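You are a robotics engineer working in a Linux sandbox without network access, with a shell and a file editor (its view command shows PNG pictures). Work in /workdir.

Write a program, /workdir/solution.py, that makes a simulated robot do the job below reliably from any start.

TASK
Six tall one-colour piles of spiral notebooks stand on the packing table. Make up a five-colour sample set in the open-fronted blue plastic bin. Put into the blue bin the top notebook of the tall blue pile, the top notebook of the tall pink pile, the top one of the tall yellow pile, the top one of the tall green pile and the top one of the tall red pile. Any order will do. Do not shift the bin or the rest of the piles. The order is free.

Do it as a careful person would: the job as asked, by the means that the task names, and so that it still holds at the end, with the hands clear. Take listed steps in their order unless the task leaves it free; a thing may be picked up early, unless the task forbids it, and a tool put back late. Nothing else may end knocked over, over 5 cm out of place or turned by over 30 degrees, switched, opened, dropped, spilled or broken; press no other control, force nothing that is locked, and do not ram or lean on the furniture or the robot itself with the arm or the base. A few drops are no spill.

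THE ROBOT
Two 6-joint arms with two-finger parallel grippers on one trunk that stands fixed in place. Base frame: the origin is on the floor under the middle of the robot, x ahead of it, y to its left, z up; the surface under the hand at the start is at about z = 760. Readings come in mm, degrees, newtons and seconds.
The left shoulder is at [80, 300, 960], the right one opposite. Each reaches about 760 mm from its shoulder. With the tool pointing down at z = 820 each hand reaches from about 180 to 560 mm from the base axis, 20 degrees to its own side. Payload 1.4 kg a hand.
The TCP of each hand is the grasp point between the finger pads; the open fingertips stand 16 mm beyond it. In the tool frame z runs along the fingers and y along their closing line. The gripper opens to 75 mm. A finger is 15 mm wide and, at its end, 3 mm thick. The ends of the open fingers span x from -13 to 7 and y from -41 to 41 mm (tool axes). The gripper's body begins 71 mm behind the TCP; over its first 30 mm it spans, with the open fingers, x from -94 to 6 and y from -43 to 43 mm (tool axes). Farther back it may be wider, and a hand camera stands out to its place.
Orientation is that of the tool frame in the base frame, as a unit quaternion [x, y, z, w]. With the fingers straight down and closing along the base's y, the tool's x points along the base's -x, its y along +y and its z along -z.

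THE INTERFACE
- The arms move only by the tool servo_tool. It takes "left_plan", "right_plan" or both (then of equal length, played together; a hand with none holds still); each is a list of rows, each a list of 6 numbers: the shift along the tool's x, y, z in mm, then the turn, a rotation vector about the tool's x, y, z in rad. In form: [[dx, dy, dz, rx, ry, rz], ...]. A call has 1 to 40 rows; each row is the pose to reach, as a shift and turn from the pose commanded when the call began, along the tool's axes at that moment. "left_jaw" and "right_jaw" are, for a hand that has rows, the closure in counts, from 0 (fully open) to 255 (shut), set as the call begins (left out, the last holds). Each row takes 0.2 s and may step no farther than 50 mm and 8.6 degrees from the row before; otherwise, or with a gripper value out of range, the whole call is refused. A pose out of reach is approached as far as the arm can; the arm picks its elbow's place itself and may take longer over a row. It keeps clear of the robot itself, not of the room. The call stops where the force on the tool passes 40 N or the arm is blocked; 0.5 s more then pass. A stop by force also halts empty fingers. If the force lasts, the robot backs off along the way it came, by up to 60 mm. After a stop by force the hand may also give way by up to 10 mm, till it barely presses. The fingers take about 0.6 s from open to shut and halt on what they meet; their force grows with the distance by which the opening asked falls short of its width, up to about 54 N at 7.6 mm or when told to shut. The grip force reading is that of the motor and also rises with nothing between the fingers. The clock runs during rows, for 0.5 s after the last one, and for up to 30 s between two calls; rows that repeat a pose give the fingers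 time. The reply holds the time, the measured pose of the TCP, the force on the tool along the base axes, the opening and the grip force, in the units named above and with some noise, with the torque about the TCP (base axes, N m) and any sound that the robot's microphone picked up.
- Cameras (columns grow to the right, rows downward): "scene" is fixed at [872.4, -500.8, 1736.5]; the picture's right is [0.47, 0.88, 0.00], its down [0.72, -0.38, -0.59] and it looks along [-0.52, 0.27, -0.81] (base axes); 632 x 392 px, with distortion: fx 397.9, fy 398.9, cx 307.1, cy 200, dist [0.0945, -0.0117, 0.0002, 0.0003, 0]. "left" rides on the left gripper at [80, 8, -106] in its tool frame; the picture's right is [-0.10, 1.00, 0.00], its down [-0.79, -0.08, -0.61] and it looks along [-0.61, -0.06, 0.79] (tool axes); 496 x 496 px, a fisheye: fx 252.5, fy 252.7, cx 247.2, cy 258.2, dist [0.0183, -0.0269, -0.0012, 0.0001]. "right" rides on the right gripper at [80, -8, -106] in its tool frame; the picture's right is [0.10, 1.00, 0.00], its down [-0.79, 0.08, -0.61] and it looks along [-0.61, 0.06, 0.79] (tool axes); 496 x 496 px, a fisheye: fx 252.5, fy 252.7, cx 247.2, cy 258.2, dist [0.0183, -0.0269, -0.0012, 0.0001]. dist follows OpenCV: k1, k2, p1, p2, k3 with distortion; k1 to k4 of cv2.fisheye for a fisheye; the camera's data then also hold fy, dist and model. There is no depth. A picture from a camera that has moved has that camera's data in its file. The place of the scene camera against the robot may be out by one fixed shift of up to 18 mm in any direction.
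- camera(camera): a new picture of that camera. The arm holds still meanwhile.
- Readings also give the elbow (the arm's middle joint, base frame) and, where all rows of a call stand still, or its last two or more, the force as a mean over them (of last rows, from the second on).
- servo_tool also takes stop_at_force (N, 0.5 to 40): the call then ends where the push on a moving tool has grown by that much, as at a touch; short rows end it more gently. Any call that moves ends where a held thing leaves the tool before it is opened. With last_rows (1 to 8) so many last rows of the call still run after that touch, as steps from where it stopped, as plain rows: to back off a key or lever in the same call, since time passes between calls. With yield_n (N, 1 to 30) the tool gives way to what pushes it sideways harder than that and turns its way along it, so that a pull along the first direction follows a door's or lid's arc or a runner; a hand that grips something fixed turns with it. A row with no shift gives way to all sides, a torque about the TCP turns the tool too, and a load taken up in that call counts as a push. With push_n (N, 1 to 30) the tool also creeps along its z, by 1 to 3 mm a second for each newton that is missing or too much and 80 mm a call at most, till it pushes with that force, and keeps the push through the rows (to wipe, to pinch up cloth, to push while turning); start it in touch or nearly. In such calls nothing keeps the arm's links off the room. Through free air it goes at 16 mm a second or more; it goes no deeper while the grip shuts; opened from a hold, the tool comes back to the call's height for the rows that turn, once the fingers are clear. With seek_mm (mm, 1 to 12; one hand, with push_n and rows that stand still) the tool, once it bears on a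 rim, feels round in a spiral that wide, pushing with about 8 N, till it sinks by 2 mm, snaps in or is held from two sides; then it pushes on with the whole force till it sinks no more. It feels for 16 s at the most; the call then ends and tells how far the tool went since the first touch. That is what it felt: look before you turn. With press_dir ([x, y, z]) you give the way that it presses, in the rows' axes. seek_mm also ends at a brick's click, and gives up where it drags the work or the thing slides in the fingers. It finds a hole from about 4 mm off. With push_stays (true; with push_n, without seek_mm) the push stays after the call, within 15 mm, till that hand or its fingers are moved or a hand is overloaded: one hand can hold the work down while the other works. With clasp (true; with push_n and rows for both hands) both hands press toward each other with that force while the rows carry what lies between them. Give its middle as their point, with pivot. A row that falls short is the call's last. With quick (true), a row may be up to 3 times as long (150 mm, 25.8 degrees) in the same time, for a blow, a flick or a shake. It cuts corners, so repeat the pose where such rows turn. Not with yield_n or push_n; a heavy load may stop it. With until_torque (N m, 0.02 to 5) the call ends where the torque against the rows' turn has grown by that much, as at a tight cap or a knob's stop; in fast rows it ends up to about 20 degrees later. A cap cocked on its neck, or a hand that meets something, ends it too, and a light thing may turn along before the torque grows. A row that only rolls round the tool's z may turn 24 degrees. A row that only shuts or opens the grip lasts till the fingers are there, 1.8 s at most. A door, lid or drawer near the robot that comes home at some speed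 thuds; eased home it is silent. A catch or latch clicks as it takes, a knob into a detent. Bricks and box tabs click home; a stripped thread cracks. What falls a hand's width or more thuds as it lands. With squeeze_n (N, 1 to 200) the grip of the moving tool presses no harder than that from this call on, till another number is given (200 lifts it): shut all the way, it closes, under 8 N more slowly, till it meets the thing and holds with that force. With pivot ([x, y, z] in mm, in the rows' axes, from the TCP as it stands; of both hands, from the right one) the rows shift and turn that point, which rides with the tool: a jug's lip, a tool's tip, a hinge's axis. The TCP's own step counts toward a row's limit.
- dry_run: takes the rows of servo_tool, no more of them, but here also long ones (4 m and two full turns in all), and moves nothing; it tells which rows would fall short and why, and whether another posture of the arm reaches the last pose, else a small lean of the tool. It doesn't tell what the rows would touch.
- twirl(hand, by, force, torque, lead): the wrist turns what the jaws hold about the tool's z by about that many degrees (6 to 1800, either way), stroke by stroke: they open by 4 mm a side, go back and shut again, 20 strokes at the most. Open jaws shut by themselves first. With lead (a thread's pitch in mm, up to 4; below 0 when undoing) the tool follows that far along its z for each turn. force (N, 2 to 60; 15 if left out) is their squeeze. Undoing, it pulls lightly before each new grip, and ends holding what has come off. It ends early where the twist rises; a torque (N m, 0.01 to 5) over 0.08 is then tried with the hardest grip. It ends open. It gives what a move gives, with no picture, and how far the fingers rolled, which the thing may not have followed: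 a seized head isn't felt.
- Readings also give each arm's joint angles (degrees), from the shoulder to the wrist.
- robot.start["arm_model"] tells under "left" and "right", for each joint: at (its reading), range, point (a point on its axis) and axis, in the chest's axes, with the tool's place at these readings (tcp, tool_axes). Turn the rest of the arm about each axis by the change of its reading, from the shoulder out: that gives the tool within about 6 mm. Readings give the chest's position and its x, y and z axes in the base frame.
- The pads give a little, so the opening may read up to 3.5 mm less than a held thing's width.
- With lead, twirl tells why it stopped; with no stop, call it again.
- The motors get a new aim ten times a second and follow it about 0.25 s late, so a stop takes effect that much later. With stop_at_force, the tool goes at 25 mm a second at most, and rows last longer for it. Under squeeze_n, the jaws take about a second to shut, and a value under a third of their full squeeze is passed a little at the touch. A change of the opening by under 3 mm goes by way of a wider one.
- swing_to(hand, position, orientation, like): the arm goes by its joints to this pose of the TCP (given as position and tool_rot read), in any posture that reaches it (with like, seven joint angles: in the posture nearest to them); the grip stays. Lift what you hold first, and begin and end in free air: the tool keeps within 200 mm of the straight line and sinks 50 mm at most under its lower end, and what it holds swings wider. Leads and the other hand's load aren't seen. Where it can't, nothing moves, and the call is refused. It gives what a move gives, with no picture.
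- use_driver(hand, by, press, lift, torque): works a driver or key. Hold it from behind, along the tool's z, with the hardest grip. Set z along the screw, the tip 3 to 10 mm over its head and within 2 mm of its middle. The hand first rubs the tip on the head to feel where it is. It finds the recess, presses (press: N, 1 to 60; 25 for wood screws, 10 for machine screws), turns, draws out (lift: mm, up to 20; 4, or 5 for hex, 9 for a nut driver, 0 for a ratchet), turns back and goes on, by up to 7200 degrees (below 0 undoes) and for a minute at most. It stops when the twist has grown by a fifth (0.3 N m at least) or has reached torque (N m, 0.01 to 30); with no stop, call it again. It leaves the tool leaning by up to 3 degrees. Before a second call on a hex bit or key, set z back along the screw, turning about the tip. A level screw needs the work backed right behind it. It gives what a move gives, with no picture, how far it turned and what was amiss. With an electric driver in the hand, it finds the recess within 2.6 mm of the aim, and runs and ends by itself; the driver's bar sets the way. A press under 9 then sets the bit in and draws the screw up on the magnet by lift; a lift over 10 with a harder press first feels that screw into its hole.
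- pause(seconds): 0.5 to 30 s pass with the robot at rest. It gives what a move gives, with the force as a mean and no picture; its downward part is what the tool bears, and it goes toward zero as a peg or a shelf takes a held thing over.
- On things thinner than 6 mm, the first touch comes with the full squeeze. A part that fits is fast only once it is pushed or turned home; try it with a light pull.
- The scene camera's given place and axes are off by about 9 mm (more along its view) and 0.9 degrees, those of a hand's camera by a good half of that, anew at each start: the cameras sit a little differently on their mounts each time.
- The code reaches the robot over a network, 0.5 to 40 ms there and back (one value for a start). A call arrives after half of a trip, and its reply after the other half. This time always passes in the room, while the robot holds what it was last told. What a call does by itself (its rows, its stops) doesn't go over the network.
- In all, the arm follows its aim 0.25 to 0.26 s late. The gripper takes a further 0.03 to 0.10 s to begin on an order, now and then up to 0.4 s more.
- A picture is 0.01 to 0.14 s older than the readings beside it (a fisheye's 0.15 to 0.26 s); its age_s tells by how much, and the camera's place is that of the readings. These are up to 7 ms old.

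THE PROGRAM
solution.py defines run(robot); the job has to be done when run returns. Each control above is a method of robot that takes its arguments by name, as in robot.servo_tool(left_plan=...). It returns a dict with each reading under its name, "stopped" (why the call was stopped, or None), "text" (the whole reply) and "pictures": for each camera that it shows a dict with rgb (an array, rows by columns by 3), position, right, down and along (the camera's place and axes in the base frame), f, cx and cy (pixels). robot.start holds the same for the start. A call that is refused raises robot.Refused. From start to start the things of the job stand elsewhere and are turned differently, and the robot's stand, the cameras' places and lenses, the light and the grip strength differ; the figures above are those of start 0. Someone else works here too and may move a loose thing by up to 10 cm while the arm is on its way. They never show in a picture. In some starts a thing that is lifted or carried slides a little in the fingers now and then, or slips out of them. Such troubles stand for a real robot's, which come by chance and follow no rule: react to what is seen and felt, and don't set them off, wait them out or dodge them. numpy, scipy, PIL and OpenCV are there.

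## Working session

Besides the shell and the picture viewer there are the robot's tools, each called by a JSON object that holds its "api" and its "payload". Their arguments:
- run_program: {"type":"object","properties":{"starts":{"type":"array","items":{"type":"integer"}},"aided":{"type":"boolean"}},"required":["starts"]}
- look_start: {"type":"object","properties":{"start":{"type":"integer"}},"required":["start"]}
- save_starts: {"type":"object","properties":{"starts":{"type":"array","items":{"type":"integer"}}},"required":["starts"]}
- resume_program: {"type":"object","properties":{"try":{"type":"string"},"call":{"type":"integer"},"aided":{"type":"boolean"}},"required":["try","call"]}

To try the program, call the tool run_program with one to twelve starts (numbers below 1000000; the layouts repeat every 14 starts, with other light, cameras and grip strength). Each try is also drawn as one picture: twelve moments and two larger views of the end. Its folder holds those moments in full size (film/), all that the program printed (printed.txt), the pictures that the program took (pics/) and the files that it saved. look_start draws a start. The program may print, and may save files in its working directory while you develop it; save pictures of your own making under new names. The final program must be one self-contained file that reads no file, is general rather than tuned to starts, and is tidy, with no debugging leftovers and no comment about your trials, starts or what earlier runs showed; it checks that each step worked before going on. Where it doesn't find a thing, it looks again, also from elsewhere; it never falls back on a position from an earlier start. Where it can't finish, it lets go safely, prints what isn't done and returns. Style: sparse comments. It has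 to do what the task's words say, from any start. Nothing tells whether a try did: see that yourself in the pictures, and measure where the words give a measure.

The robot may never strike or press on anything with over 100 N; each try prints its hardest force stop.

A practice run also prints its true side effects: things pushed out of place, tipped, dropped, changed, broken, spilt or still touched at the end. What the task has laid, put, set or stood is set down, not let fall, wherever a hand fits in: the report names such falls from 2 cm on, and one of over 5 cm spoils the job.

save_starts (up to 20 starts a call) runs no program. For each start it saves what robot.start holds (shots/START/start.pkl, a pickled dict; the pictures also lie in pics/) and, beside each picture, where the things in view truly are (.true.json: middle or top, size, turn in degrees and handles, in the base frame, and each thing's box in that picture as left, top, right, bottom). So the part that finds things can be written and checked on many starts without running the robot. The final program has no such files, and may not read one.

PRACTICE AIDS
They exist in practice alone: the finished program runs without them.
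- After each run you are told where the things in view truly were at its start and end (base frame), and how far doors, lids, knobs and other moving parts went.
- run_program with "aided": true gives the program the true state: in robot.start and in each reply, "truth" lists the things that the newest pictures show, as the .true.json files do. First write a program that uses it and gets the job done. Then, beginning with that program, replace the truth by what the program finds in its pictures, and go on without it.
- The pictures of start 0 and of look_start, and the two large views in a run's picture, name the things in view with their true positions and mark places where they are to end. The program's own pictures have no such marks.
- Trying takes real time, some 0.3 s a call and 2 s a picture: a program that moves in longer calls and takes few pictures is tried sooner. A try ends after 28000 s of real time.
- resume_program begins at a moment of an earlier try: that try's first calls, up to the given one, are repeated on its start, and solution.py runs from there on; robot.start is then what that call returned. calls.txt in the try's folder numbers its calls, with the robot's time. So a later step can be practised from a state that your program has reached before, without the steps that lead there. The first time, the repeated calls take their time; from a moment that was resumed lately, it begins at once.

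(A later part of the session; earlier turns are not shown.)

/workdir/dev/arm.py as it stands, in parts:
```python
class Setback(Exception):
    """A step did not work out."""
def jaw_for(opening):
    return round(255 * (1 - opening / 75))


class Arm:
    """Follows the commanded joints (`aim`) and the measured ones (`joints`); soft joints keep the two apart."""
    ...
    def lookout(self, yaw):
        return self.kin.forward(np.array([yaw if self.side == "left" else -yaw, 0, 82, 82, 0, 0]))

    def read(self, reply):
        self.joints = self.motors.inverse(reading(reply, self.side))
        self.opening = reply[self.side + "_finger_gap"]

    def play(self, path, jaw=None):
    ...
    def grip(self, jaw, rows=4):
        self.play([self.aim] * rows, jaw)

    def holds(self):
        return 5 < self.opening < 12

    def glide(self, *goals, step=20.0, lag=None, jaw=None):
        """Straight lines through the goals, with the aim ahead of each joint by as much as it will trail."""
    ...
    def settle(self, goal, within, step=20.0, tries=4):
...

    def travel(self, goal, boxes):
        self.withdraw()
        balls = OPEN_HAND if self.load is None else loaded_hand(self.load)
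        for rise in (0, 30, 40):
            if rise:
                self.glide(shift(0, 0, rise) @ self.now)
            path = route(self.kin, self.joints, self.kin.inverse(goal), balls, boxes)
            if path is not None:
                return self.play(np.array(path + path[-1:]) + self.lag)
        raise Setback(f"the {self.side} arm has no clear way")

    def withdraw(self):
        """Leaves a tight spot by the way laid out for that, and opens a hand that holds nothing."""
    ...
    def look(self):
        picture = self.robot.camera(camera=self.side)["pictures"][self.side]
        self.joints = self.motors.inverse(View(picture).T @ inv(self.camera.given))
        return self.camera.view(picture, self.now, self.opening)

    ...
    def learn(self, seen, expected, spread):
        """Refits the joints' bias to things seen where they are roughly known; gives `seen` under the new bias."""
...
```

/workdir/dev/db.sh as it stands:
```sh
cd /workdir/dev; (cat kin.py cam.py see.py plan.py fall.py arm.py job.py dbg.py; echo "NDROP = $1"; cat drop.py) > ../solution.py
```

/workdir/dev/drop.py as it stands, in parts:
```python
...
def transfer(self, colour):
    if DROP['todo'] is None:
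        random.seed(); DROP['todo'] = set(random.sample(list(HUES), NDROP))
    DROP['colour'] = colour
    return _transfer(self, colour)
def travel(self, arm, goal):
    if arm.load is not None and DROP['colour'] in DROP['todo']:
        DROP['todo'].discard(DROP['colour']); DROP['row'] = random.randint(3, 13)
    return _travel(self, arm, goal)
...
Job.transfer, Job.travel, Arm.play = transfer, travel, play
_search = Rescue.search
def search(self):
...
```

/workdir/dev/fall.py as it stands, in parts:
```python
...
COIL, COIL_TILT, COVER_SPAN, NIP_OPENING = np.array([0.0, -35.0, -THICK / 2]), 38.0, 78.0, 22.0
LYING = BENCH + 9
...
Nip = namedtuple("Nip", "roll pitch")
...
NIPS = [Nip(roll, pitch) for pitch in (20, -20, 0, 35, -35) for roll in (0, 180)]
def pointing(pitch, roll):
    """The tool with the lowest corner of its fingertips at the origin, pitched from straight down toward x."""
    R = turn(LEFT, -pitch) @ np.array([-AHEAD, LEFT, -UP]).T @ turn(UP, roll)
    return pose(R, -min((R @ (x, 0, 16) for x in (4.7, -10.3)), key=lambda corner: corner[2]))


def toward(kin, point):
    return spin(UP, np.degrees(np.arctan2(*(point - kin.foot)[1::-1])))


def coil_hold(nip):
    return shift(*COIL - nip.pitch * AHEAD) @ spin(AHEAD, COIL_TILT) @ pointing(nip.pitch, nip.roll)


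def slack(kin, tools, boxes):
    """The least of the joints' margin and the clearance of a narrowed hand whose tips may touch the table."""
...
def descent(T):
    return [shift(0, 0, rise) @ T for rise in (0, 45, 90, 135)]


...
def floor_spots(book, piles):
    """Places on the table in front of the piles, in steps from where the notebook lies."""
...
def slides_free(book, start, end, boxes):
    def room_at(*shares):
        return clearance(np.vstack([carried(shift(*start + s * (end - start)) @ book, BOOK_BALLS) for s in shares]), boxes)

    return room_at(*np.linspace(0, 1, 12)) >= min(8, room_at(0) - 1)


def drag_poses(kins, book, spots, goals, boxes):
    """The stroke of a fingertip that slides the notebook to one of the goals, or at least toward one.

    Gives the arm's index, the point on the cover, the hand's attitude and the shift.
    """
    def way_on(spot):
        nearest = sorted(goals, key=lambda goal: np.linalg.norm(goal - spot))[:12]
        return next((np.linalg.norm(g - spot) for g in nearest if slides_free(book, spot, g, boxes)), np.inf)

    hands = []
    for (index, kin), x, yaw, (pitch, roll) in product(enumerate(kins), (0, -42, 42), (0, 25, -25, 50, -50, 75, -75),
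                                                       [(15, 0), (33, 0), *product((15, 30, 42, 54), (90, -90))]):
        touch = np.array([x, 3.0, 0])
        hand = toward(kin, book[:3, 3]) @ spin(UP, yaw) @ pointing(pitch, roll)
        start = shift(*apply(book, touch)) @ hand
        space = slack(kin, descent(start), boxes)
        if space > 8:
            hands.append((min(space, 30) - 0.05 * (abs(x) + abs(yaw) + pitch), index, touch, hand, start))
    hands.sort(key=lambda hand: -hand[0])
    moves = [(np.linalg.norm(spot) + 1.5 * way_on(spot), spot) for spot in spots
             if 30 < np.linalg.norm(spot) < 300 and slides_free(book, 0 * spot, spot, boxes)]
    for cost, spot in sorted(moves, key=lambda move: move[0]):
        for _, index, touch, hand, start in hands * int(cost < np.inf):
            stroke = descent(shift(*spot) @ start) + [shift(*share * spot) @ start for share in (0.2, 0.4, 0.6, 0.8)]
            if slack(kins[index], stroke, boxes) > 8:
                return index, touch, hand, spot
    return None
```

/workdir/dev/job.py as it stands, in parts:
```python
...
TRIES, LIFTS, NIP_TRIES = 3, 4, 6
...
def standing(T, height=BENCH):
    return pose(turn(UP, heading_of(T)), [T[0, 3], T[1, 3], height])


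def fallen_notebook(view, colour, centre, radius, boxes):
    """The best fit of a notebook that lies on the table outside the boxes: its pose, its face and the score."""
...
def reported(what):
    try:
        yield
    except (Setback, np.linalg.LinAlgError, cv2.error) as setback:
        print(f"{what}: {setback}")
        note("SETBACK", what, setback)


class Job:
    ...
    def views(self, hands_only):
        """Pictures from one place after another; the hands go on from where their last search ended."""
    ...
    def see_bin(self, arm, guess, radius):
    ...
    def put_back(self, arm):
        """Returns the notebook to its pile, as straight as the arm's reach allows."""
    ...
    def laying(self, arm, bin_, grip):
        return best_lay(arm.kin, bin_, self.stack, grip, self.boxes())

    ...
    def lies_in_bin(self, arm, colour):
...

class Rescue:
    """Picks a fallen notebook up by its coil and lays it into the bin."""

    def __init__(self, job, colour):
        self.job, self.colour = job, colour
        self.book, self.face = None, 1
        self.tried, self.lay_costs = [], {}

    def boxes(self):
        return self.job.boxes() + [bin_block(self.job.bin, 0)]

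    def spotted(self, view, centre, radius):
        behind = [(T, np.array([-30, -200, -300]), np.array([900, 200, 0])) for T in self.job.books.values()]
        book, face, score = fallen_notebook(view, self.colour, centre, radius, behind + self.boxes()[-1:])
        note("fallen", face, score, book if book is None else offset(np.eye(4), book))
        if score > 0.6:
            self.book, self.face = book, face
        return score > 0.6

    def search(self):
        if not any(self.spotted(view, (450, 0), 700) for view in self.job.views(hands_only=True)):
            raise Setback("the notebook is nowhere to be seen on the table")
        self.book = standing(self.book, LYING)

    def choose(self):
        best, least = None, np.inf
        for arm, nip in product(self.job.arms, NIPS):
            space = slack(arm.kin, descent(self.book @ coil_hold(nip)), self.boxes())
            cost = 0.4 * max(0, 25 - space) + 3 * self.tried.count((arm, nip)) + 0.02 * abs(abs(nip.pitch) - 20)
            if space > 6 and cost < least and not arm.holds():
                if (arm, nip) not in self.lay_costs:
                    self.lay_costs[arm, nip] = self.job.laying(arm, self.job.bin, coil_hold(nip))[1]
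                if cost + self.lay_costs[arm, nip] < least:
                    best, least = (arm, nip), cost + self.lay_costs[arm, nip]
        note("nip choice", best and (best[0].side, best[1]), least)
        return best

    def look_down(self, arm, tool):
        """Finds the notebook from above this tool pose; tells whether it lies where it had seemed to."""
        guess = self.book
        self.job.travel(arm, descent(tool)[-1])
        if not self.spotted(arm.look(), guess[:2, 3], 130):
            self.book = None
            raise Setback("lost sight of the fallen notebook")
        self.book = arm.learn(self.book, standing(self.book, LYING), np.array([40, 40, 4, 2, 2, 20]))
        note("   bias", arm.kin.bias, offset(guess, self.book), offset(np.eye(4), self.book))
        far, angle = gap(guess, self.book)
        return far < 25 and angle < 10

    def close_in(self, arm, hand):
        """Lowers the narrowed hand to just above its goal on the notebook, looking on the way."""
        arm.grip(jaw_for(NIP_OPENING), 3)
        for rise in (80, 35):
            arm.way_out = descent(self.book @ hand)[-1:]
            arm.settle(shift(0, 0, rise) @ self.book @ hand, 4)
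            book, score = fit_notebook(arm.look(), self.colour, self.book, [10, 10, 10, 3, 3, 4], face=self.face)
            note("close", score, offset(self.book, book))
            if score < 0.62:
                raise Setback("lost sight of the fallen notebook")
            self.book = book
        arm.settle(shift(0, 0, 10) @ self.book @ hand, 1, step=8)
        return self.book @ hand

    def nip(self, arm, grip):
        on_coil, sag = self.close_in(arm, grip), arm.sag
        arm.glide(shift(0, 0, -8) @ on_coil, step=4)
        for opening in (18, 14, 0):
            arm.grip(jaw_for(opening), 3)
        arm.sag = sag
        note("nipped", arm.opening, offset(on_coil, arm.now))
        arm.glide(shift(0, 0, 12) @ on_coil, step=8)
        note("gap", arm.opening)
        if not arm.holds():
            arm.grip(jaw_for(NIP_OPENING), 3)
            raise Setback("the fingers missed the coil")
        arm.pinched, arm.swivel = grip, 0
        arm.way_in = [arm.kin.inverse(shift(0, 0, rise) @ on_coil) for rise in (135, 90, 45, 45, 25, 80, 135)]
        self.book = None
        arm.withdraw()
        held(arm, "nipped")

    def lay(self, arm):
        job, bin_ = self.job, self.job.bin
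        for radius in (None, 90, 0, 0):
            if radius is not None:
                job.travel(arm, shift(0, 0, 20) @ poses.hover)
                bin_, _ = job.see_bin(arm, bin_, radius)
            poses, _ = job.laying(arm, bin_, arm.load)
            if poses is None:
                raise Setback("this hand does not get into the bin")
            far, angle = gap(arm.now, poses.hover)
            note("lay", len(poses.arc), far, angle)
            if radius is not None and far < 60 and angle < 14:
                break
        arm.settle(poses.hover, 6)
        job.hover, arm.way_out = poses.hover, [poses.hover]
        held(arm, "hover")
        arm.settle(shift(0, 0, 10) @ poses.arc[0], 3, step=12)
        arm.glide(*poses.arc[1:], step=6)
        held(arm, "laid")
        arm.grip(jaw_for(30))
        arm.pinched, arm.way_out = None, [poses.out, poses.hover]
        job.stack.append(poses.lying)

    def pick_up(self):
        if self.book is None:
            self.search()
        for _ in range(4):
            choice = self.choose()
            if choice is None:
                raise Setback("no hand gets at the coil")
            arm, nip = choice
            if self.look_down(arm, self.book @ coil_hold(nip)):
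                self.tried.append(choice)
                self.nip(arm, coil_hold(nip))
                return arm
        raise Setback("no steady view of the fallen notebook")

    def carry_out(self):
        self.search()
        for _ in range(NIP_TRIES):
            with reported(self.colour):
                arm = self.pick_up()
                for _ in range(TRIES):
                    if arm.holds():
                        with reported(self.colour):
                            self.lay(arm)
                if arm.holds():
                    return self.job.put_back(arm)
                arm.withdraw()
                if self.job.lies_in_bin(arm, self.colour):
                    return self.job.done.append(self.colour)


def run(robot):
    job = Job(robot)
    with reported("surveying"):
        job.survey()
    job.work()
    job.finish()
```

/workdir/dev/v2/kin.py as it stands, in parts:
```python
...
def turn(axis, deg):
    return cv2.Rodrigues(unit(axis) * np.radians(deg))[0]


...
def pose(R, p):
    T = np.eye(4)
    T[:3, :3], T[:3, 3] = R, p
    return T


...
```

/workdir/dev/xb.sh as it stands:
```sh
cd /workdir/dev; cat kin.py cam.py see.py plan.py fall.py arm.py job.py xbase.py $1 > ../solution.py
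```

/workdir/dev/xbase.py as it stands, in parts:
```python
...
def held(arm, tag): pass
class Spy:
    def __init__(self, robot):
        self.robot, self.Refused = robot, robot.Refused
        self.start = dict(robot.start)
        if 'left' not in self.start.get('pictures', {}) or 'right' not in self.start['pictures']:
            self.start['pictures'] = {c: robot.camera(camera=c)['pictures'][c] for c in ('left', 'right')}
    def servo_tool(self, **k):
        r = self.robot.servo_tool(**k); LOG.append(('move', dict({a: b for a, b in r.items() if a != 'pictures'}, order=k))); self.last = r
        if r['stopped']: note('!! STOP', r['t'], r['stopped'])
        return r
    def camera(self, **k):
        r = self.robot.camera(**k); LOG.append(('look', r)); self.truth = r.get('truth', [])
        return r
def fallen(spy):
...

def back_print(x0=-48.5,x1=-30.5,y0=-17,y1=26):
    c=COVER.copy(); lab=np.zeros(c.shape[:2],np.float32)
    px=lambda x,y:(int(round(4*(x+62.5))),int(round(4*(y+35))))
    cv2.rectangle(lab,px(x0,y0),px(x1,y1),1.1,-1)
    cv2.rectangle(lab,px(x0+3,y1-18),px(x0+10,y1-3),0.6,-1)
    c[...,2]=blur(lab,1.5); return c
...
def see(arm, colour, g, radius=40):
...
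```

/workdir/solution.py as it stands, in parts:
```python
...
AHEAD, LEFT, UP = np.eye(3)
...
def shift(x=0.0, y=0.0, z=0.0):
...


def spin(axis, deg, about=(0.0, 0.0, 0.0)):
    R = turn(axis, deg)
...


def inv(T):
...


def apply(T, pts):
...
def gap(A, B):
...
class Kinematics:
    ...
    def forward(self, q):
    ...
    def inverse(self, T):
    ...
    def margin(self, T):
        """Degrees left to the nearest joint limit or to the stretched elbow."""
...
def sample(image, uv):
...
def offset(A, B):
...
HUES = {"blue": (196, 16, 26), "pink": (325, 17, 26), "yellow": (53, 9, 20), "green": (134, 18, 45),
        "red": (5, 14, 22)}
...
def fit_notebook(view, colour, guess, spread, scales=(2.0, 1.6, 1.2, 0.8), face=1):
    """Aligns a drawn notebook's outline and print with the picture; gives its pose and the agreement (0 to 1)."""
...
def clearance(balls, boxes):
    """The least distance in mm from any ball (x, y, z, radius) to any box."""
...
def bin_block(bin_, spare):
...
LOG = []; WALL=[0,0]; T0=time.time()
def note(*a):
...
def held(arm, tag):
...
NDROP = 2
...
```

```bash
cd /workdir/dev; python3 - <<'E'
s=open('arm.py').read()
s=s.replace('''        self.opening = reply[self.side + "_finger_gap"]
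''','''        self.opening, self.borne = reply[self.side + "_finger_gap"], reply[self.side + "_ft_force"][2]
''')
s=s.replace('''    def travel(self, goal, boxes):''','''    def bear_down(self, force, most):
        """Lowers the aim step by step until the upward force reads this much; gives the mm that it took."""
        sunk = 0
        while sunk < most and self.borne < force:
            self.play([self.kin.inverse(shift(0, 0, -2) @ self.kin.forward(self.aim))] * 2)
            sunk += 2
        return sunk

    def travel(self, goal, boxes):''')
open('arm.py','w').write(s)

s=open('fall.py').read()
old=s[s.index('def drag_poses('):]
new='''def best_stroke(arms, book, spots, goals, boxes):
    """A fingertip's stroke that slides the notebook toward a goal: the arm, its tool on the notebook and the shift."""
    def way_on(spot):
        nearest = sorted(goals, key=lambda goal: np.linalg.norm(goal - spot))[:12]
        return next((np.linalg.norm(g - spot) for g in nearest if slides_free(book, spot, g, boxes)), np.inf)

    hands, slants = [], [(15, 0), (33, 0), *product((15, 30, 42, 54), (90, -90))]
    for arm, x, yaw, (pitch, roll) in product(arms, (0, -42, 42), (0, 25, -25, 50, -50, 75, -75), slants):
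        tool = shift(*apply(book, (x, 3, 0))) @ toward(arm.kin, book[:3, 3]) @ spin(UP, yaw) @ pointing(pitch, roll)
        space = slack(arm.kin, descent(tool), boxes)
        if space > 8:
            hands.append((0.05 * (abs(x) + abs(yaw) + pitch) - min(space, 30), arm, tool))
    moves = [(np.linalg.norm(spot) + 1.5 * way_on(spot), spot) for spot in spots
             if 30 < np.linalg.norm(spot) < 170 and slides_free(book, 0 * spot, spot, boxes)]
    for (cost, spot), (_, arm, tool) in product(*[sorted(each, key=lambda entry: entry[0]) for each in (moves, hands)]):
        stroke = descent(shift(*spot) @ tool) + [shift(*share * spot) @ tool for share in (0.25, 0.5, 0.75)]
        if cost < np.inf and slack(arm.kin, stroke, boxes) > 8:
            return arm, inv(book) @ tool, spot
    return None
'''
open('fall.py','w').write(s.replace(old,new))

s=open('job.py').read()
old=s[s.index('class Rescue:'):s.index('def run(robot):')]
new='''class Rescue:
    """Picks a fallen notebook up by its coil, after sliding it into reach if need be, and lays it into the bin."""

    def __init__(self, job, colour):
        self.job, self.colour = job, colour
        self.book, self.face = None, 1
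        self.lay_costs, self.tried, self.strokes = {}, [], 0
        dropped_by = job.lifted_from[colour][0]
        job.lookouts = cycle(product(sorted(job.arms, key=lambda arm: arm is not dropped_by), (-20, 15, -55)))

    def boxes(self):
        return self.job.boxes() + [bin_block(self.job.bin, 0)]

    def spot(self, view, centre, radius):
        behind = [(T, np.array([-30, -200, -300]), np.array([900, 200, 0])) for T in self.job.books.values()]
        book, face, score = fallen_notebook(view, self.colour, centre, radius, behind + [bin_block(self.job.bin, 0)])
        note("fallen", face, score, book if book is None else offset(np.eye(4), book))
        self.book, self.face = book if score > 0.6 else None, face
        return self.book is not None

    def search(self):
        if not any(self.spot(view, (450, 0), 700) for view in self.job.views(hands_only=True)):
            raise Setback("the notebook is nowhere to be seen on the table")
        self.book = standing(self.book, LYING)

    def best_nip(self, book, needed):
        best, least = None, np.inf
        for arm, nip in product(self.job.arms, NIPS):
            if self.lay_costs.get((arm, nip), 0) >= least:
                continue
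            space = slack(arm.kin, descent(book @ coil_hold(nip)), self.boxes())
            cost = 0.4 * max(0, 25 - space) + 3 * self.tried.count((arm, nip)) + 0.02 * abs(abs(nip.pitch) - 20)
            if space > needed and (arm, nip) not in self.lay_costs:
                self.lay_costs[arm, nip] = self.job.laying(arm, self.job.bin, coil_hold(nip))[1]
            if space > needed and cost + self.lay_costs[arm, nip] < least:
                best, least = (arm, nip), cost + self.lay_costs[arm, nip]
        return best

    def next_step(self):
        """The arm, its tool on the notebook, and either the nip or the stroke that it is to make."""
        choice = self.best_nip(self.book, 7)
        note("nip choice", choice and (choice[0].side, choice[1]))
        if choice:
            return choice[0], coil_hold(choice[1]), choice[1]
        spots = floor_spots(self.book, list(self.job.books.values()))
        goals = [spot for spot in spots if self.best_nip(shift(*spot) @ self.book, 16)]
        stroke = best_stroke(self.job.arms, self.book, spots, goals, self.boxes())
        note("stroke", len(spots), len(goals), stroke and (stroke[0].side, stroke[2]))
        if stroke is None:
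            self.book = None
            raise Setback("no hand gets at the fallen notebook")
        return stroke

    def look_down(self, arm, hand):
        """Finds the notebook from above the hand's goal; tells whether it lies where it had seemed to."""
        job, guess = self.job, self.book
        if not arm.sightings:
            job.travel(arm, arm.lookout(-55))
            job.see_bin(arm, job.bin, 90)
            return False
        job.travel(arm, descent(guess @ hand)[-1])
        if not self.spot(arm.look(), guess[:2, 3], 200):
            raise Setback("lost sight of the fallen notebook")
        self.book = arm.learn(self.book, standing(self.book, LYING), np.array([40, 40, 4, 3, 3, 20]))
        note("   bias", arm.kin.bias, offset(guess, self.book), offset(np.eye(4), self.book))
        far, angle = gap(guess, self.book)
        tools = descent(self.book @ hand)
        return far < 25 and angle < 12 and slack(arm.kin, tools, self.boxes()) > 0

    def close_in(self, arm, hand, opening):
        """Lowers the hand to 10 mm above its goal on the notebook, looking on the way."""
        arm.grip(jaw_for(NIP_OPENING), 3)
        for rise in (80, 35):
            arm.way_out = descent(self.book @ hand)[-1:]
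            arm.settle(shift(0, 0, rise) @ self.book @ hand, 4)
            book, score = fit_notebook(arm.look(), self.colour, self.book, [10, 10, 10, 3, 3, 4], face=self.face)
            note("close", score, offset(self.book, book))
            if score < 0.62:
                raise Setback("lost sight of the fallen notebook")
            self.book = book
        arm.glide(shift(0, 0, 13) @ self.book @ hand, step=10, jaw=jaw_for(opening))
        arm.settle(shift(0, 0, 10) @ self.book @ hand, 1, step=5)
        return self.book @ hand

    def drag(self, arm, hand, stroke):
        touch = self.close_in(arm, hand, 1)
        lag, sag = arm.lag, arm.sag
        sunk = arm.bear_down(arm.borne + 5, 16)
        arm.sag, arm.way_out = sag, []
        note("pressed", sunk, arm.borne, (arm.now - touch)[:3, 3])
        try:
            arm.glide(shift(*stroke + (10 - sunk) * UP) @ touch, step=10, lag=lag)
        finally:
            note("dragged", arm.borne, (arm.now - touch)[:3, 3])
            arm.sag, arm.way_out = sag, descent(arm.now)[1:]
        self.book = shift(*stroke) @ self.book

    def nip(self, arm, grip):
        """Closes in stages, with the outer finger kept down on the table so that it gets under the coil."""
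        on_coil = self.close_in(arm, grip, NIP_OPENING)
        sag, force, leeway = arm.sag, arm.borne + 6, 18
        for opening in (18, 14, 0):
            leeway -= arm.bear_down(force, leeway)
            note("   ", leeway, force, arm.borne, (inv(self.book) @ arm.now - grip)[:3, 3])
            arm.grip(jaw_for(opening), 3)
        arm.sag = sag
        note("nipped", arm.opening, arm.borne, (inv(self.book) @ arm.now - grip)[:3, 3])
        arm.glide(shift(0, 0, 12) @ on_coil, step=8)
        note("gap", arm.opening)
        if not arm.holds():
            raise Setback("the fingers missed the coil")
        arm.pinched, arm.swivel, self.book = grip, 0, None
        arm.way_in = [arm.kin.inverse(shift(0, 0, rise) @ on_coil) for rise in (135, 90, 45, 45, 25, 80, 135)]
        arm.withdraw()
        held(arm, "nipped")

    def pick_up(self):
        if self.book is None:
            self.search()
        for _ in range(10):
            arm, hand, action = self.next_step()
            if not self.look_down(arm, hand):
                continue
            if isinstance(action, Nip):
                self.tried.append((arm, action))
                self.nip(arm, hand)
                return arm
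            self.drag(arm, hand, action)
        raise Setback("the fallen notebook does not come into reach")

    def lay(self, arm):
        job, bin_ = self.job, self.job.bin
        for looks in range(4):
            poses, _ = job.laying(arm, bin_, arm.load)
            if poses is None:
                raise Setback("this hand does not get into the bin")
            far, angle = gap(arm.now, poses.hover)
            note("lay", len(poses.arc), far, angle)
            if looks and far < 60 and angle < 14:
                break
            job.travel(arm, max(descent(poses.hover)[1::-1], key=lambda T: min(arm.kin.margin(T), 3)))
            bin_, _ = job.see_bin(arm, bin_, 0 if looks else 90)
        else:
            raise Setback("no steady view of the bin")
        arm.settle(poses.hover, 6)
        job.hover, arm.way_out = poses.hover, [poses.hover]
        held(arm, "hover")
        arm.settle(shift(0, 0, 10) @ poses.arc[0], 3, step=12)
        arm.glide(*poses.arc[1:], step=6)
        held(arm, "laid")
        arm.grip(jaw_for(30))
        arm.pinched, arm.way_out = None, poses.arc[::-1] + [poses.hover]
        job.stack.append(poses.lying)

    def carry_out(self):
        self.search()
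        for _ in range(NIP_TRIES):
            with reported(self.colour):
                arm = self.pick_up()
                for _ in range(TRIES):
                    if arm.holds():
                        with reported(self.colour):
                            self.lay(arm)
                if arm.holds():
                    return self.job.put_back(arm)
                arm.withdraw()
                if self.job.lies_in_bin(arm, self.colour):
                    return self.job.done.append(self.colour)


'''
open('job.py','w').write(s.replace(old,new))

s=open('drop.py').read()
s=s.replace("set(random.sample(list(HUES), NDROP))","set(random.sample(list(HUES), NDROP * ('truth' in self.robot.start)))")
s=s.replace("random.randint(3, 13)","random.randint(1, 8)")
s=s[:s.index("_search = ")]+'''_spot = Rescue.spot
def spot(self, *a):
    try: return _spot(self, *a)
    finally:
        note('  true', [(u['centre'], u['yaw'], u['tilt']) for u in LOG[-1][1].get('truth', []) if u['name'] == 'spiral notebook' and u['centre'][2] < 850 and clearance(np.r_[u['centre'], 0][None], [bin_block(self.job.bin, 0)]) > 0])
Rescue.spot = spot
'''
open('drop.py','w').write(s)
E
sh db.sh 2; python3 -c "exec(open('/workdir/solution.py').read())"; cat > rn.sh <<'E'
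cd /workdir/runs; for d in $@; do echo == $d; grep "DROPPED" $d/notes.txt; awk '/^fallen/{f=1} f' $d/notes.txt | grep -v "^   way\|^   bias\|^area\|^wall" | cut -c1-150 | head -${N:-70}; done
E
```

```text
(no output)
```

{"api": "run_program", "payload": {"starts": [1,2], "aided": true}}

```text
start 1: the program ran to its end; ended at 833 s after 453 calls; force stops 0; side effects: pink notebook was dropped, not set down; red notebook was dropped, not set down; spiral notebook was let fall 19 cm into its place; spiral notebook was let fall 17 cm into its place; picture: runs/038_start1/film.png
truly, at the start (base frame, mm): spiral notebook middle [715.0, -175.0, 906.0], turned 90.0 degrees; parts bin middle [321.0, -118.0, 822.0], turned 180.0 degrees; spiral notebook middle [720.0, -72.0, 906.0], turned 90.0 degrees; spiral notebook middle [715.0, 42.0, 896.0], turned 90.0 degrees; spiral notebook middle [719.0, 272.0, 924.0], turned 90.0 degrees; spiral notebook middle [714.0, 162.0, 916.0], turned 90.0 degrees; far ear of the mailer box flap middle [572.0, -399.0, 826.0], turned to 0.0 degrees (shut 95.0, open 0.0); mailer box flap middle [681.0, -395.0, 826.0], turned to 0.1 degrees (shut 100.0, open 0.0); notebook cover middle [719.0, 276.0, 928.0], turned to -0.0 degrees (shut 0.0, open 185.0); notebook cover middle [714.0, 167.0, 919.0], turned to -0.0 degrees (shut 0.0, open 185.0); notebook cover middle [715.0, -170.0, 910.0], turned to -0.0 degrees (shut 0.0, open 185.0); stiff spiral notebook middle [744.0, 286.0, 870.0], turned -92.0 degrees; stiff spiral notebook middle [743.0, 270.0, 896.0], turned 88.0 degrees; spiral notebook middle [744.0, 286.0, 905.0], turned -94.0 degrees; notebook cover middle [744.0, 281.0, 909.0], turned to -0.0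 degrees (shut 0.0, open 185.0); spiral notebook middle [743.0, 269.0, 913.0], turned 86.0 degrees
truly, at the end (base frame, mm): parts bin middle [321.0, -118.0, 822.0], turned 180.0 degrees; spiral notebook middle [659.0, -41.0, 821.0], turned 94.0 degrees; spiral notebook middle [298.0, -75.0, 779.0], turned 175.0 degrees; spiral notebook middle [349.0, -169.0, 791.0], turned 180.0 degrees; spiral notebook middle [317.0, -160.0, 787.0], turned 4.0 degrees; far ear of the mailer box flap middle [572.0, -399.0, 826.0], turned to 0.0 degrees (shut 95.0, open 0.0); notebook cover middle [344.0, -169.0, 795.0], turned to 0.0 degrees (shut 0.0, open 185.0); notebook cover middle [323.0, -161.0, 790.0], turned to -0.0 degrees (shut 0.0, open 185.0); wrapped exercise book pack middle [696.0, -482.0, 854.0], turned -68.0 degrees; exercise book middle [688.0, -507.0, 832.0], turned -70.0 degrees; mailer box flap middle [681.0, -395.0, 826.0], turned to 0.1 degrees (shut 100.0, open 0.0); mailer box lid middle [696.0, -551.0, 826.0], turned to -0.0 degrees (shut 0.0, open 170.0)
truly, parts that move: far ear of the mailer box flap turns from 95 (shut) to 0 (open) degrees: 0 at the start, 0 to 0 on the way, 0 at the end; mailer box flap turns from 100 (shut) to 0 (open) degrees: 0.1 at the start, 0.1 to 0.1 on the way, 0.1 at the end; notebook cover turns from 0 (shut) to 185 (open) degrees: -0 at the start, -0 to -0 on the way, -0 at the end; notebook cover turns from 0 (shut) to 185 (open) degrees: -0 at the start, -0 to -0 on the way, -0 at the end; notebook cover turns from 0 (shut) to 185 (open) degrees: -0 at the start, -0 to -0 on the way, -0 at the end; notebook cover turns from 0 (shut) to 185 (open) degrees: -0 at the start, -0 to -0 on the way, -0 at the end; notebook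 cover turns from 0 (shut) to 185 (open) degrees: -0 at the start, -0 to -0 on the way, -0 at the end; notebook cover turns from 0 (shut) to 185 (open) degrees: -0 at the start, -0 to -0 on the way, -0 at the end
pink: practice drop
pink: the notebook does not show in the bin
red: practice drop
red: the notebook does not show in the bin
pink: the notebook is no longer on its pile
red: the notebook is no longer on its pile
red: the right arm stopped in row 3 (right hand): the held thing left the tool; the commanded pose is now the measured one
red: the fingers missed the coil
red: the fingers missed the coil
red: the left arm stopped in row 2 (left hand): the held thing left the tool; the commanded pose is now the measured one
pink: lost sight of the fallen notebook
pink: lost sight of the fallen notebook
pink: lost sight of the fallen notebook
pink: lost sight of the fallen notebook
pink: lost sight of the fallen notebook
pink: lost sight of the fallen notebook
Not seen in the bin: pink

start 2: the program ran to its end; ended at 488 s after 257 calls; force stops 0; side effects: pink notebook was dropped, not set down; spiral notebook was let fall 22 cm into its place; picture: runs/038_start2/film.png
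truly, at the start (base frame, mm): spiral notebook middle [417.0, -594.0, 906.0], turned 45.0 degrees; parts bin middle [492.0, -18.0, 822.0], turned -145.0 degrees; spiral notebook middle [494.0, -525.0, 906.0], turned 45.0 degrees; spiral notebook middle [570.0, -441.0, 896.0], turned 45.0 degrees; spiral notebook middle [736.0, -281.0, 924.0], turned 45.0 degrees; spiral notebook middle [654.0, -355.0, 916.0], turned 45.0 degrees; far ear of the mailer box flap middle [158.0, -652.0, 826.0], turned to 0.0 degrees (shut 95.0, open 0.0); mailer box flap middle [238.0, -725.0, 826.0], turned to 0.1 degrees (shut 100.0, open 0.0); wrapped exercise book pack middle [187.0, -798.0, 854.0], turned -113.0 degrees; exercise book middle [163.0, -810.0, 832.0], turned -115.0 degrees; near ear of the mailer box flap middle [325.0, -790.0, 826.0], turned to 0.0 degrees (shut 95.0, open 0.0); mailer box lid middle [138.0, -847.0, 826.0], turned to -0.0 degrees (shut 0.0, open 170.0); mailer box middle [140.0, -844.0, 792.0], turned 50.0 degrees; notebook cover middle [420.0, -591.0, 910.0], turned to -0.0 degrees (shut 0.0, open 185.0); spiral notebook middle [432.0, -618.0, 895.0], turned 55.0 degrees; stiff spiral notebook middle [435.0, -616.0, 878.0], turned 55.0 degrees
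truly, at the end (base frame, mm): spiral notebook middle [516.0, -57.0, 769.0], turned 34.0 degrees; parts bin middle [492.0, -19.0, 822.0], turned -145.0 degrees; spiral notebook middle [372.0, -400.0, 765.0], turned 155.0 degrees; spiral notebook middle [527.0, -46.0, 779.0], turned 40.0 degrees; spiral notebook middle [535.0, -43.0, 788.0], turned 39.0 degrees; spiral notebook middle [519.0, -6.0, 797.0], turned -145.0 degrees; notebook cover middle [434.0, -614.0, 900.0], turned to -0.0 degrees (shut 0.0, open 185.0); notebook cover middle [441.0, -608.0, 891.0], turned to -0.0 degrees (shut 0.0, open 185.0); spiral notebook middle [431.0, -618.0, 896.0], turned 55.0 degrees; spiral notebook middle [443.0, -604.0, 887.0], turned -123.0 degrees; notebook cover middle [516.0, -536.0, 900.0], turned to -0.0 degrees (shut 0.0, open 185.0); spiral notebook middle [513.0, -539.0, 896.0], turned 50.0 degrees; notebook cover middle [518.0, -529.0, 891.0], turned to -0.0 degrees (shut 0.0, open 185.0); stiff spiral notebook middle [435.0, -616.0, 878.0], turned 55.0 degrees; stiff spiral notebook middle [446.0, -603.0, 870.0], turned -124.0 degrees; spiral notebook middle [521.0, -526.0, 888.0], turned -130.0 degrees
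truly, parts that move: far ear of the mailer box flap turns from 95 (shut) to 0 (open) degrees: 0 at the start, 0 to 0 on the way, 0 at the end; mailer box flap turns from 100 (shut) to 0 (open) degrees: 0.1 at the start, 0.1 to 0.1 on the way, 0.1 at the end; near ear of the mailer box flap turns from 95 (shut) to 0 (open) degrees: 0 at the start, 0 to 0 on the way, 0 at the end; mailer box lid turns from 0 (shut) to 170 (open) degrees: -0 at the start, -0 to -0 on the way, -0 at the end; notebook cover turns from 0 (shut) to 185 (open) degrees: -0 at the start, -0 to -0 on the way, -0 at the end; notebook cover turns from 0 (shut) to 185 (open) degrees: -0 at the start, -0 to -0 on the way, -0 at the end; notebook cover turns from 0 (shut) to 185 (open) degrees: -0 at the start, -0 to -0 on the way, -0 at the end; notebook cover turns from 0 (shut) to 185 (open) degrees: -0 at the start, -0 to -0 on the way, -0 at the end
pink: practice drop
pink: the notebook does not show in the bin
green: practice drop
green: the notebook does not show in the bin
pink: the notebook is no longer on its pile
green: the notebook is no longer on its pile
green: the right arm stopped in row 5 (right hand): the held thing left the tool; the commanded pose is now the measured one
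pink: no hand gets at the fallen notebook
pink: no hand gets at the fallen notebook
pink: no hand gets at the fallen notebook
pink: no hand gets at the fallen notebook
pink: no hand gets at the fallen notebook
pink: no hand gets at the fallen notebook
Not seen in the bin: pink
```

```bash
cd /workdir/dev; N=135 sh rn.sh 038_start1; N=85 sh rn.sh 038_start2
```

```text
== 038_start1
DROPPED pink 6 0.00
DROPPED red 4 0.00
fallen -1 0.90 [532.4 160.1 776.2   0.6  -1.5  60.5]
  true [([659.0, -41.0, 821.0], 94.0, 109), ([542.0, 154.0, 765.0], 151.0, 179)]
nip choice None
stroke 126 5 ('left', array([ -35.7, -149.8,    0. ]))
fallen -1 0.85 [537.9 146.6 763.3  -2.4   1.1  60.4]
  true [([659.0, -41.0, 821.0], 94.0, 109), ([542.0, 154.0, 765.0], 151.0, 179)]
close 0.82 [-3.3  1.3  0.   0.4 -1.7  0.4]
close 0.76 [-1.4  1.4  0.3 -0.  -0.4 -0.1]
pressed 16 3.90 [ 0.4 -0.9 -1.1]
dragged 1.70 [ -31.2 -148.9    0.9]
nip choice None
stroke 126 7 ('right', array([-35. ,   0.2,   0. ]))
fallen -1 0.88 [517.3   4.7 773.6   1.6   1.4  60.4]
  true [([659.0, -41.0, 821.0], 94.0, 109), ([513.0, 10.0, 765.0], 151.0, 179)]
nip choice None
stroke 108 4 ('left', array([-69.8,  50.3,   0. ]))
fallen -1 0.89 [506.8   3.  766.   -0.   -0.1  61.4]
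  true [([659.0, -41.0, 821.0], 94.0, 109), ([513.0, 10.0, 765.0], 151.0, 179)]
close 0.87 [-2.   1.5  0.1 -0.6 -0.6  0.4]
close 0.86 [-1.5  1.   0.1 -0.5 -0.3  0.1]
pressed 16 3.50 [ 1.3 -1.7 -1.2]
dragged -1.60 [-64.7  45.8  -0.3]
nip choice None
stroke 108 4 ('left', array([  0.7, 150. ,   0. ]))
fallen -1 0.90 [460.4  37.  764.7   1.2   0.6  60.1]
  true [([659.0, -41.0, 821.0], 94.0, 109), ([469.0, 38.0, 765.0], 150.0, 179)]
nip choice ('right', Nip(roll=0, pitch=35))
fallen -1 0.91 [470.2  30.9 769.4  -1.6   0.6  59.9]
  true [([659.0, -41.0, 821.0], 94.0, 109), ([469.0, 38.0, 765.0], 150.0, 179)]
close 0.90 [ 1.8 -1.6 -0.1  0.   0.2 -0.1]
close 0.81 [ 0.2 -1.   1.  -0.3  0.1 -0.1]
    0 6.00 2.20 [ 3.3 -1.5  0.8]
    0 6.00 1.50 [ 3.8 -1.9 -0. ]
    0 6.00 1.80 [ 3.8 -1.8  0. ]
nipped 9.70 1.80 [ 4.1 -1.1  0.6]
!! STOP 429.50 stopped in row 3 (right hand): the held thing left the tool; the commanded pose is now the measured one
SETBACK red the right arm stopped in row 3 (right hand): the held thing left the tool; the commanded pose is now the measured one
nip choice None
stroke 102 4 ('left', array([-34.3, 150.2,   0. ]))
fallen -1 0.88 [459.4  35.4 766.2   0.6   0.5  57.9]
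  true [([659.0, -41.0, 821.0], 94.0, 109), ([465.0, 40.0, 765.0], 148.0, 179)]
close 0.87 [-0.2  0.2  1.6 -0.5 -0.9  0.3]
close 0.84 [-1.7  1.  -1.8 -0.5 -0.6  0.2]
pressed 16 1.60 [ 2.7 -1.7  6.1]
dragged 0.00 [-28.2 143.3  -1.1]
nip choice None
stroke 119 11 ('left', array([-34.8,  50.2,   0. ]))
fallen -1 0.89 [430.8 175.5 768.4   1.4   0.4  57.6]
  true [([659.0, -41.0, 821.0], 94.0, 109), ([436.0, 174.0, 765.0], 148.0, 179)]
close 0.88 [-5.4 -1.  -2.2 -0.4 -0.6 -0.2]
close 0.84 [-1.9  0.1 -0.2 -0.4 -0.8  0.3]
pressed 16 1.50 [ 2.2 -1.2 -0.9]
dragged 0.60 [-25.7  45.7  -0.9]
nip choice ('right', Nip(roll=0, pitch=35))
fallen -1 0.91 [413.2 207.8 771.6  -1.5   0.1  57.4]
  true [([659.0, -41.0, 821.0], 94.0, 109), ([410.0, 214.0, 765.0], 148.0, 179)]
nip choice None
stroke 108 5 ('left', array([  0.7, 150. ,   0. ]))
fallen -1 0.89 [404.4 214.4 768.2   2.    0.7  57.5]
  true [([659.0, -41.0, 821.0], 94.0, 109), ([410.0, 214.0, 765.0], 148.0, 179)]
close 0.88 [-2.6  0.2 -2.  -0.6 -0.9  0.1]
close 0.85 [-1.9 -0.7  0.5 -0.6 -0.4  0.2]
pressed 16 3.00 [ 3.9 -1.7  2.2]
dragged 2.20 [  4.3 145.3  -2.6]
nip choice None
stroke 108 6 ('left', array([  0.5, 100. ,   0. ]))
fallen -1 0.90 [405.2 344.9 766.8   2.5   0.8  56.9]
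  true [([659.0, -41.0, 821.0], 94.0, 109), ([413.0, 341.0, 765.0], 147.0, 179)]
close 0.89 [-3.3 -2.6 -0.9 -0.6 -0.4 -0.3]
close 0.86 [-1.7 -1.2 -0.4 -0.3 -0.5  0.2]
pressed 16 4.20 [ 2.4  0.7 -1.5]
dragged 3.10 [ 4.  95.8 -2.6]
nip choice ('left', Nip(roll=0, pitch=35))
fallen -1 0.90 [409.2 433.5 771.    1.1  -1.6  55.8]
  true [([659.0, -41.0, 821.0], 94.0, 109), ([415.0, 433.0, 765.0], 147.0, 179)]
close 0.89 [-1.4 -1.1 -0.5  0.1  0.1 -0.1]
close 0.88 [-2.  -0.9  0.2  0.1  0.2 -0. ]
    0 4.50 1.70 [ 0.3 -2.7  0.3]
    0 4.50 2.90 [ 1.3 -3.7  0. ]
    0 4.50 1.80 [ 0.9 -3.4  0.2]
nipped 0.00 2.00 [ 3.1 -3.1  2.5]
gap 0.00
SETBACK red the fingers missed the coil
nip choice ('left', Nip(roll=0, pitch=35))
fallen -1 0.90 [405.2 436.6 771.3   0.8  -1.2  54.5]
  true [([659.0, -41.0, 821.0], 94.0, 109), ([412.0, 436.0, 765.0], 146.0, 179)]
close 0.89 [-0.3  0.6 -1.5  0.2  0.   0.2]
close 0.88 [-2.1 -1.7  0.1 -0.   0.1 -0. ]
    0 5.30 2.30 [ 2.4 -3.9  0.4]
    0 5.30 1.60 [ 2.4 -3.9  0.5]
    0 5.30 1.70 [ 2.2 -3.9  0.4]
nipped 0.00 1.40 [ 4.3 -2.7  2.7]
gap 0.00
SETBACK red the fingers missed the coil
nip choice ('left', Nip(roll=0, pitch=35))
fallen -1 0.90 [401.3 440.6 770.7   0.7  -0.9  52.6]
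  true [([659.0, -41.0, 821.0], 94.0, 109), ([409.0, 440.0, 765.0], 143.0, 179)]
close 0.89 [-0.5 -0.5 -0.9  0.2 -0.   0. ]
close 0.89 [-2.  -1.8 -0.1 -0.1  0.1 -0.1]
    0 5.60 2.70 [ 3.4 -4.2  0.2]
    0 5.60 1.10 [ 2.7 -4.  -0.7]
    0 5.60 1.40 [ 2.6 -4.  -0.7]
nipped 9.70 1.70 [ 2.5 -2.6 -0. ]
gap 9.20
  true nipped [659.0, -41.0, 821.0] 109 [759.0, 882.0] [  28.1 -409.9 -283.4]
  true nipped [323.0, -162.0, 785.0] 15 [763.0, 808.0] [ 358.1 -278.7 -335.4]
lay 5 480.32 149.46
bin 0.67 [ 8.6  6.9 -0.6 -0.2  0.1  1.2]
lay 5 17.84 1.85
!! 677.90 heard thud
!! STOP 677.90 stopped in row 2 (left hand): the held thing left the tool; the commanded pose is now the measured one
SETBACK red the left arm stopped in row 2 (left hand): the held thing left the tool; the commanded pose is now the measured one
  true bin ([321.0, -118.0, 822.0], 180.0)
bin 0.77 [-4.6 -2.7  2.1  0.3 -0.5 -1.1]
fallen -1 0.83 [656.5 -61.3 810.7  32.5 -37.2  23.5]
  true [([659.0, -41.0, 821.0], 94.0, 109)]
nip choice None
stroke 136 59 ('right', array([-70. ,   0.3,   0. ]))
fallen 1 0.00 None
  true [([659.0, -41.0, 821.0], 94.0, 109)]
SETBACK pink lost sight of the fallen notebook
fallen 1 0.00 None
  true [([659.0, -41.0, 821.0], 94.0, 109)]
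fallen -1 0.87 [657.5 -65.2 818.9  16.5 -49.9  13.4]
  true [([659.0, -41.0, 821.0], 94.0, 109)]
nip choice None
stroke 136 69 ('right', array([-35. ,   0.2,   0. ]))
fallen 1 0.00 None
  true [([659.0, -41.0, 821.0], 94.0, 109)]
SETBACK pink lost sight of the fallen notebook
fallen -1 0.86 [638.3 -31.3 827.6 -49.6 -27.5 -34.5]
  true [([659.0, -41.0, 821.0], 94.0, 109)]
nip choice ('right', Nip(roll=0, pitch=20))
fallen 1 0.00 None
  true [([659.0, -41.0, 821.0], 94.0, 109)]
== 038_start2
DROPPED pink 8 0.00
DROPPED green 5 0.00
fallen 1 0.85 [ 541.2 -223.6  753.7   -1.4    0.2   -0.2]
  true [([372.0, -400.0, 765.0], 155.0, 179), ([527.0, -226.0, 765.0], 90.0, 1)]
nip choice ('right', Nip(roll=0, pitch=35))
fallen 1 0.83 [ 539.5 -221.4  765.    -1.5    0.6   -0.7]
  true [([372.0, -400.0, 765.0], 155.0, 179), ([527.0, -226.0, 765.0], 90.0, 1)]
close 0.83 [0.8 1.8 0.2 0.3 0.5 0.4]
close 0.84 [ 0.1 -0.6  0.3  0.1  0.2  0.1]
    0 7.70 7.30 [ 5.4 -1.1  2. ]
    0 7.70 5.40 [ 5.6 -1.3  0.9]
    0 7.70 5.90 [ 6.  -1.3  0.1]
nipped 10.00 3.60 [ 7.8 -0.9  0.9]
gap 9.50
!! STOP 283.50 stopped in row 5 (right hand): the held thing left the tool; the commanded pose is now the measured one
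SETBACK green the right arm stopped in row 5 (right hand): the held thing left the tool; the commanded pose is now the measured one
fallen -1 0.57 [ 579.5 -286.3  767.9    5.7   26.7   89.1]
  true [([372.0, -400.0, 765.0], 155.0, 179), ([524.0, -205.0, 765.0], 82.0, 1)]
fallen 1 0.00 None
  true [([372.0, -400.0, 765.0], 155.0, 179), ([524.0, -205.0, 765.0], 82.0, 1)]
fallen 1 0.79 [ 532.9 -229.   756.1   33.6   23.5  157.8]
  true [([372.0, -400.0, 765.0], 155.0, 179), ([524.0, -205.0, 765.0], 82.0, 1)]
nip choice None
stroke 126 30 ('right', array([-144.7,    9.2,    0. ]))
fallen 1 0.83 [ 534.9 -199.7  766.9   -2.2   -0.2   -7.9]
  true [([372.0, -400.0, 765.0], 155.0, 179), ([524.0, -205.0, 765.0], 82.0, 1)]
nip choice ('right', Nip(roll=0, pitch=20))
fallen 1 0.81 [ 536.7 -200.4  767.1   -1.3    0.6   -8. ]
  true [([372.0, -400.0, 765.0], 155.0, 179), ([524.0, -205.0, 765.0], 82.0, 1)]
close 0.81 [ 1.2 -0.2 -0.3  0.3  0.3  0. ]
close 0.82 [ 1.1 -0.2  0.2 -0.   0.4  0.2]
    0 7.10 5.60 [-0.6 -0.1  2.7]
    0 7.10 5.50 [-0.2  0.1  1.4]
    0 7.10 4.00 [1.2 0.3 0.4]
nipped 10.00 3.60 [3.1 0.7 1.2]
gap 10.00
lay 4 209.01 142.77
bin 0.63 [-4.  -1.5  2.   1.   0.7  0.3]
lay 5 45.37 1.65
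  true hover [471.0, -40.0, 952.0] 76 [909.0, 995.0] [-9.3 35.7 40.8]
  true laid [511.0, -12.0, 832.0] 58 [794.0, 871.0] [-8.7 25.  37.2]
  true bin ([492.0, -19.0, 822.0], -145.0)
bin 0.80 [ 2.  -0.7  1.2  0.9  0.4 -0.4]
fallen -1 0.91 [ 378.1 -399.6  769.3    0.5    1.    65.3]
  true [([372.0, -400.0, 765.0], 155.0, 179)]
nip choice None
stroke 108 0 None
SETBACK pink no hand gets at the fallen notebook
fallen -1 0.89 [ 379.6 -396.2  768.9    1.6    1.7   65.2]
  true [([372.0, -400.0, 765.0], 155.0, 179)]
nip choice None
stroke 108 0 None
SETBACK pink no hand gets at the fallen notebook
fallen 1 0.00 None
  true [([372.0, -400.0, 765.0], 155.0, 179)]
fallen -1 0.43 [ 455.2 -462.3  802.1  -12.9   16.4  -36.4]
  true [([372.0, -400.0, 765.0], 155.0, 179)]
fallen 1 0.00 None
  true [([372.0, -400.0, 765.0], 155.0, 179)]
fallen -1 0.95 [ 401.9 -422.5  807.3   -5.4    4.7   71. ]
  true [([372.0, -400.0, 765.0], 155.0, 179)]
nip choice None
stroke 108 0 None
SETBACK pink no hand gets at the fallen notebook
fallen -1 0.92 [ 378.  -397.6  769.6    0.3    1.1   65.4]
  true [([372.0, -400.0, 765.0], 155.0, 179)]
nip choice None
stroke 108 0 None
SETBACK pink no hand gets at the fallen notebook
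fallen -1 0.89 [ 379.1 -397.   769.4    1.8    1.6   65. ]
  true [([372.0, -400.0, 765.0], 155.0, 179)]
nip choice None
stroke 108 0 None
SETBACK pink no hand gets at the fallen notebook
fallen 1 0.00 None
  true [([372.0, -400.0, 765.0], 155.0, 179)]
fallen -1 0.48 [ 448.8 -443.4  811.2  -13.2   17.1  -36.6]
  true [([372.0, -400.0, 765.0], 155.0, 179)]
fallen 1 0.00 None
  true [([372.0, -400.0, 765.0], 155.0, 179)]
fallen -1 0.95 [ 405.4 -430.   803.4   -6.2    4.9   70.7]
  true [([372.0, -400.0, 765.0], 155.0, 179)]
nip choice None
stroke 126 0 None
SETBACK pink no hand gets at the fallen notebook
```

```bash
cd /workdir/dev; python3 - <<'E'
s=open('xbase.py').read()
s=s[:s.index('def back_print(')]+'''def see(arm, colour, g, face=-1, radius=60):
    v=arm.look()
    T,s=fit_notebook(v,colour,g,[10,10,10,3,3,4],face=face)
    if s<0.72:
        U,f,u=fallen_notebook(v,colour,g[:2,3],radius,[])
        if u>s: T,s=U,u
    return T,s
def tr(spy):
    return [(u['centre'],u['yaw'],u['tilt']) for u in fallen(spy)]
'''
s=s.replace("        r = self.robot.servo_tool(**k); LOG","        if self.extra: k.update(self.extra); self.extra = None\n        r = self.robot.servo_tool(**k); LOG").replace("class Spy:\n","class Spy:\n    extra = None\n")
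open('xbase.py','w').write(s)
E
cat > x5.py <<'E'
def experiment(spy):
    global COIL_TILT
    arm = Arm(spy, 'left')
    arm.glide(shift(0,0,40)@arm.now); arm.grip(0)
    book=pose(turn(UP,15),[464,385,769])
    for t,p,F,sq in [(t,p,F,sq) for t,F in ((38,6),(34,6),(38,12)) for p in (20,35) for sq in (200,12,25)]:
      with reported('trial'):
        COIL_TILT=t
        G=coil_hold(Nip(0,p))
        spy.extra={'squeeze_n':sq}
        arm.glide(shift(0,0,35)@book@G,jaw=jaw_for(22))
        book,s=see(arm,'red',book)
        P=book@G
        arm.settle(shift(0,0,10)@P,1,step=5)
        sag,force,leeway=arm.sag,arm.borne+F,40
        line='%s %.2f'%((t,p,F,sq),s)
        for g in (18,14,0):
            leeway-=arm.bear_down(force,leeway)
            line+=' %d %.0fN;'%(leeway,arm.borne)
            arm.grip(jaw_for(g),3 if g else 6)
        line+=' %s gap %s (%.0fN)'%((inv(book)@arm.now-G)[1:3,3],arm.opening,spy.last['left_grip_force'])
        arm.sag=sag
        with reported('lift'):
            arm.glide(shift(0,0,25)@P,step=8); line+=' %s'%arm.opening
            for n in (15,35): arm.play([arm.aim]*n); line+=' %s'%arm.opening
        arm.look(); line+=' | %s'%([x[2] for x in tr(spy)])
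        print(line)
        with reported('down'): arm.glide(shift(0,0,9)@P,step=5)
        arm.grip(jaw_for(24),3)
        arm.glide(shift(0,0,45)@P,jaw=jaw_for(22))
        book,s=see(arm,'red',book)
E
sh xb.sh x5.py
```

```text
(no output)
```

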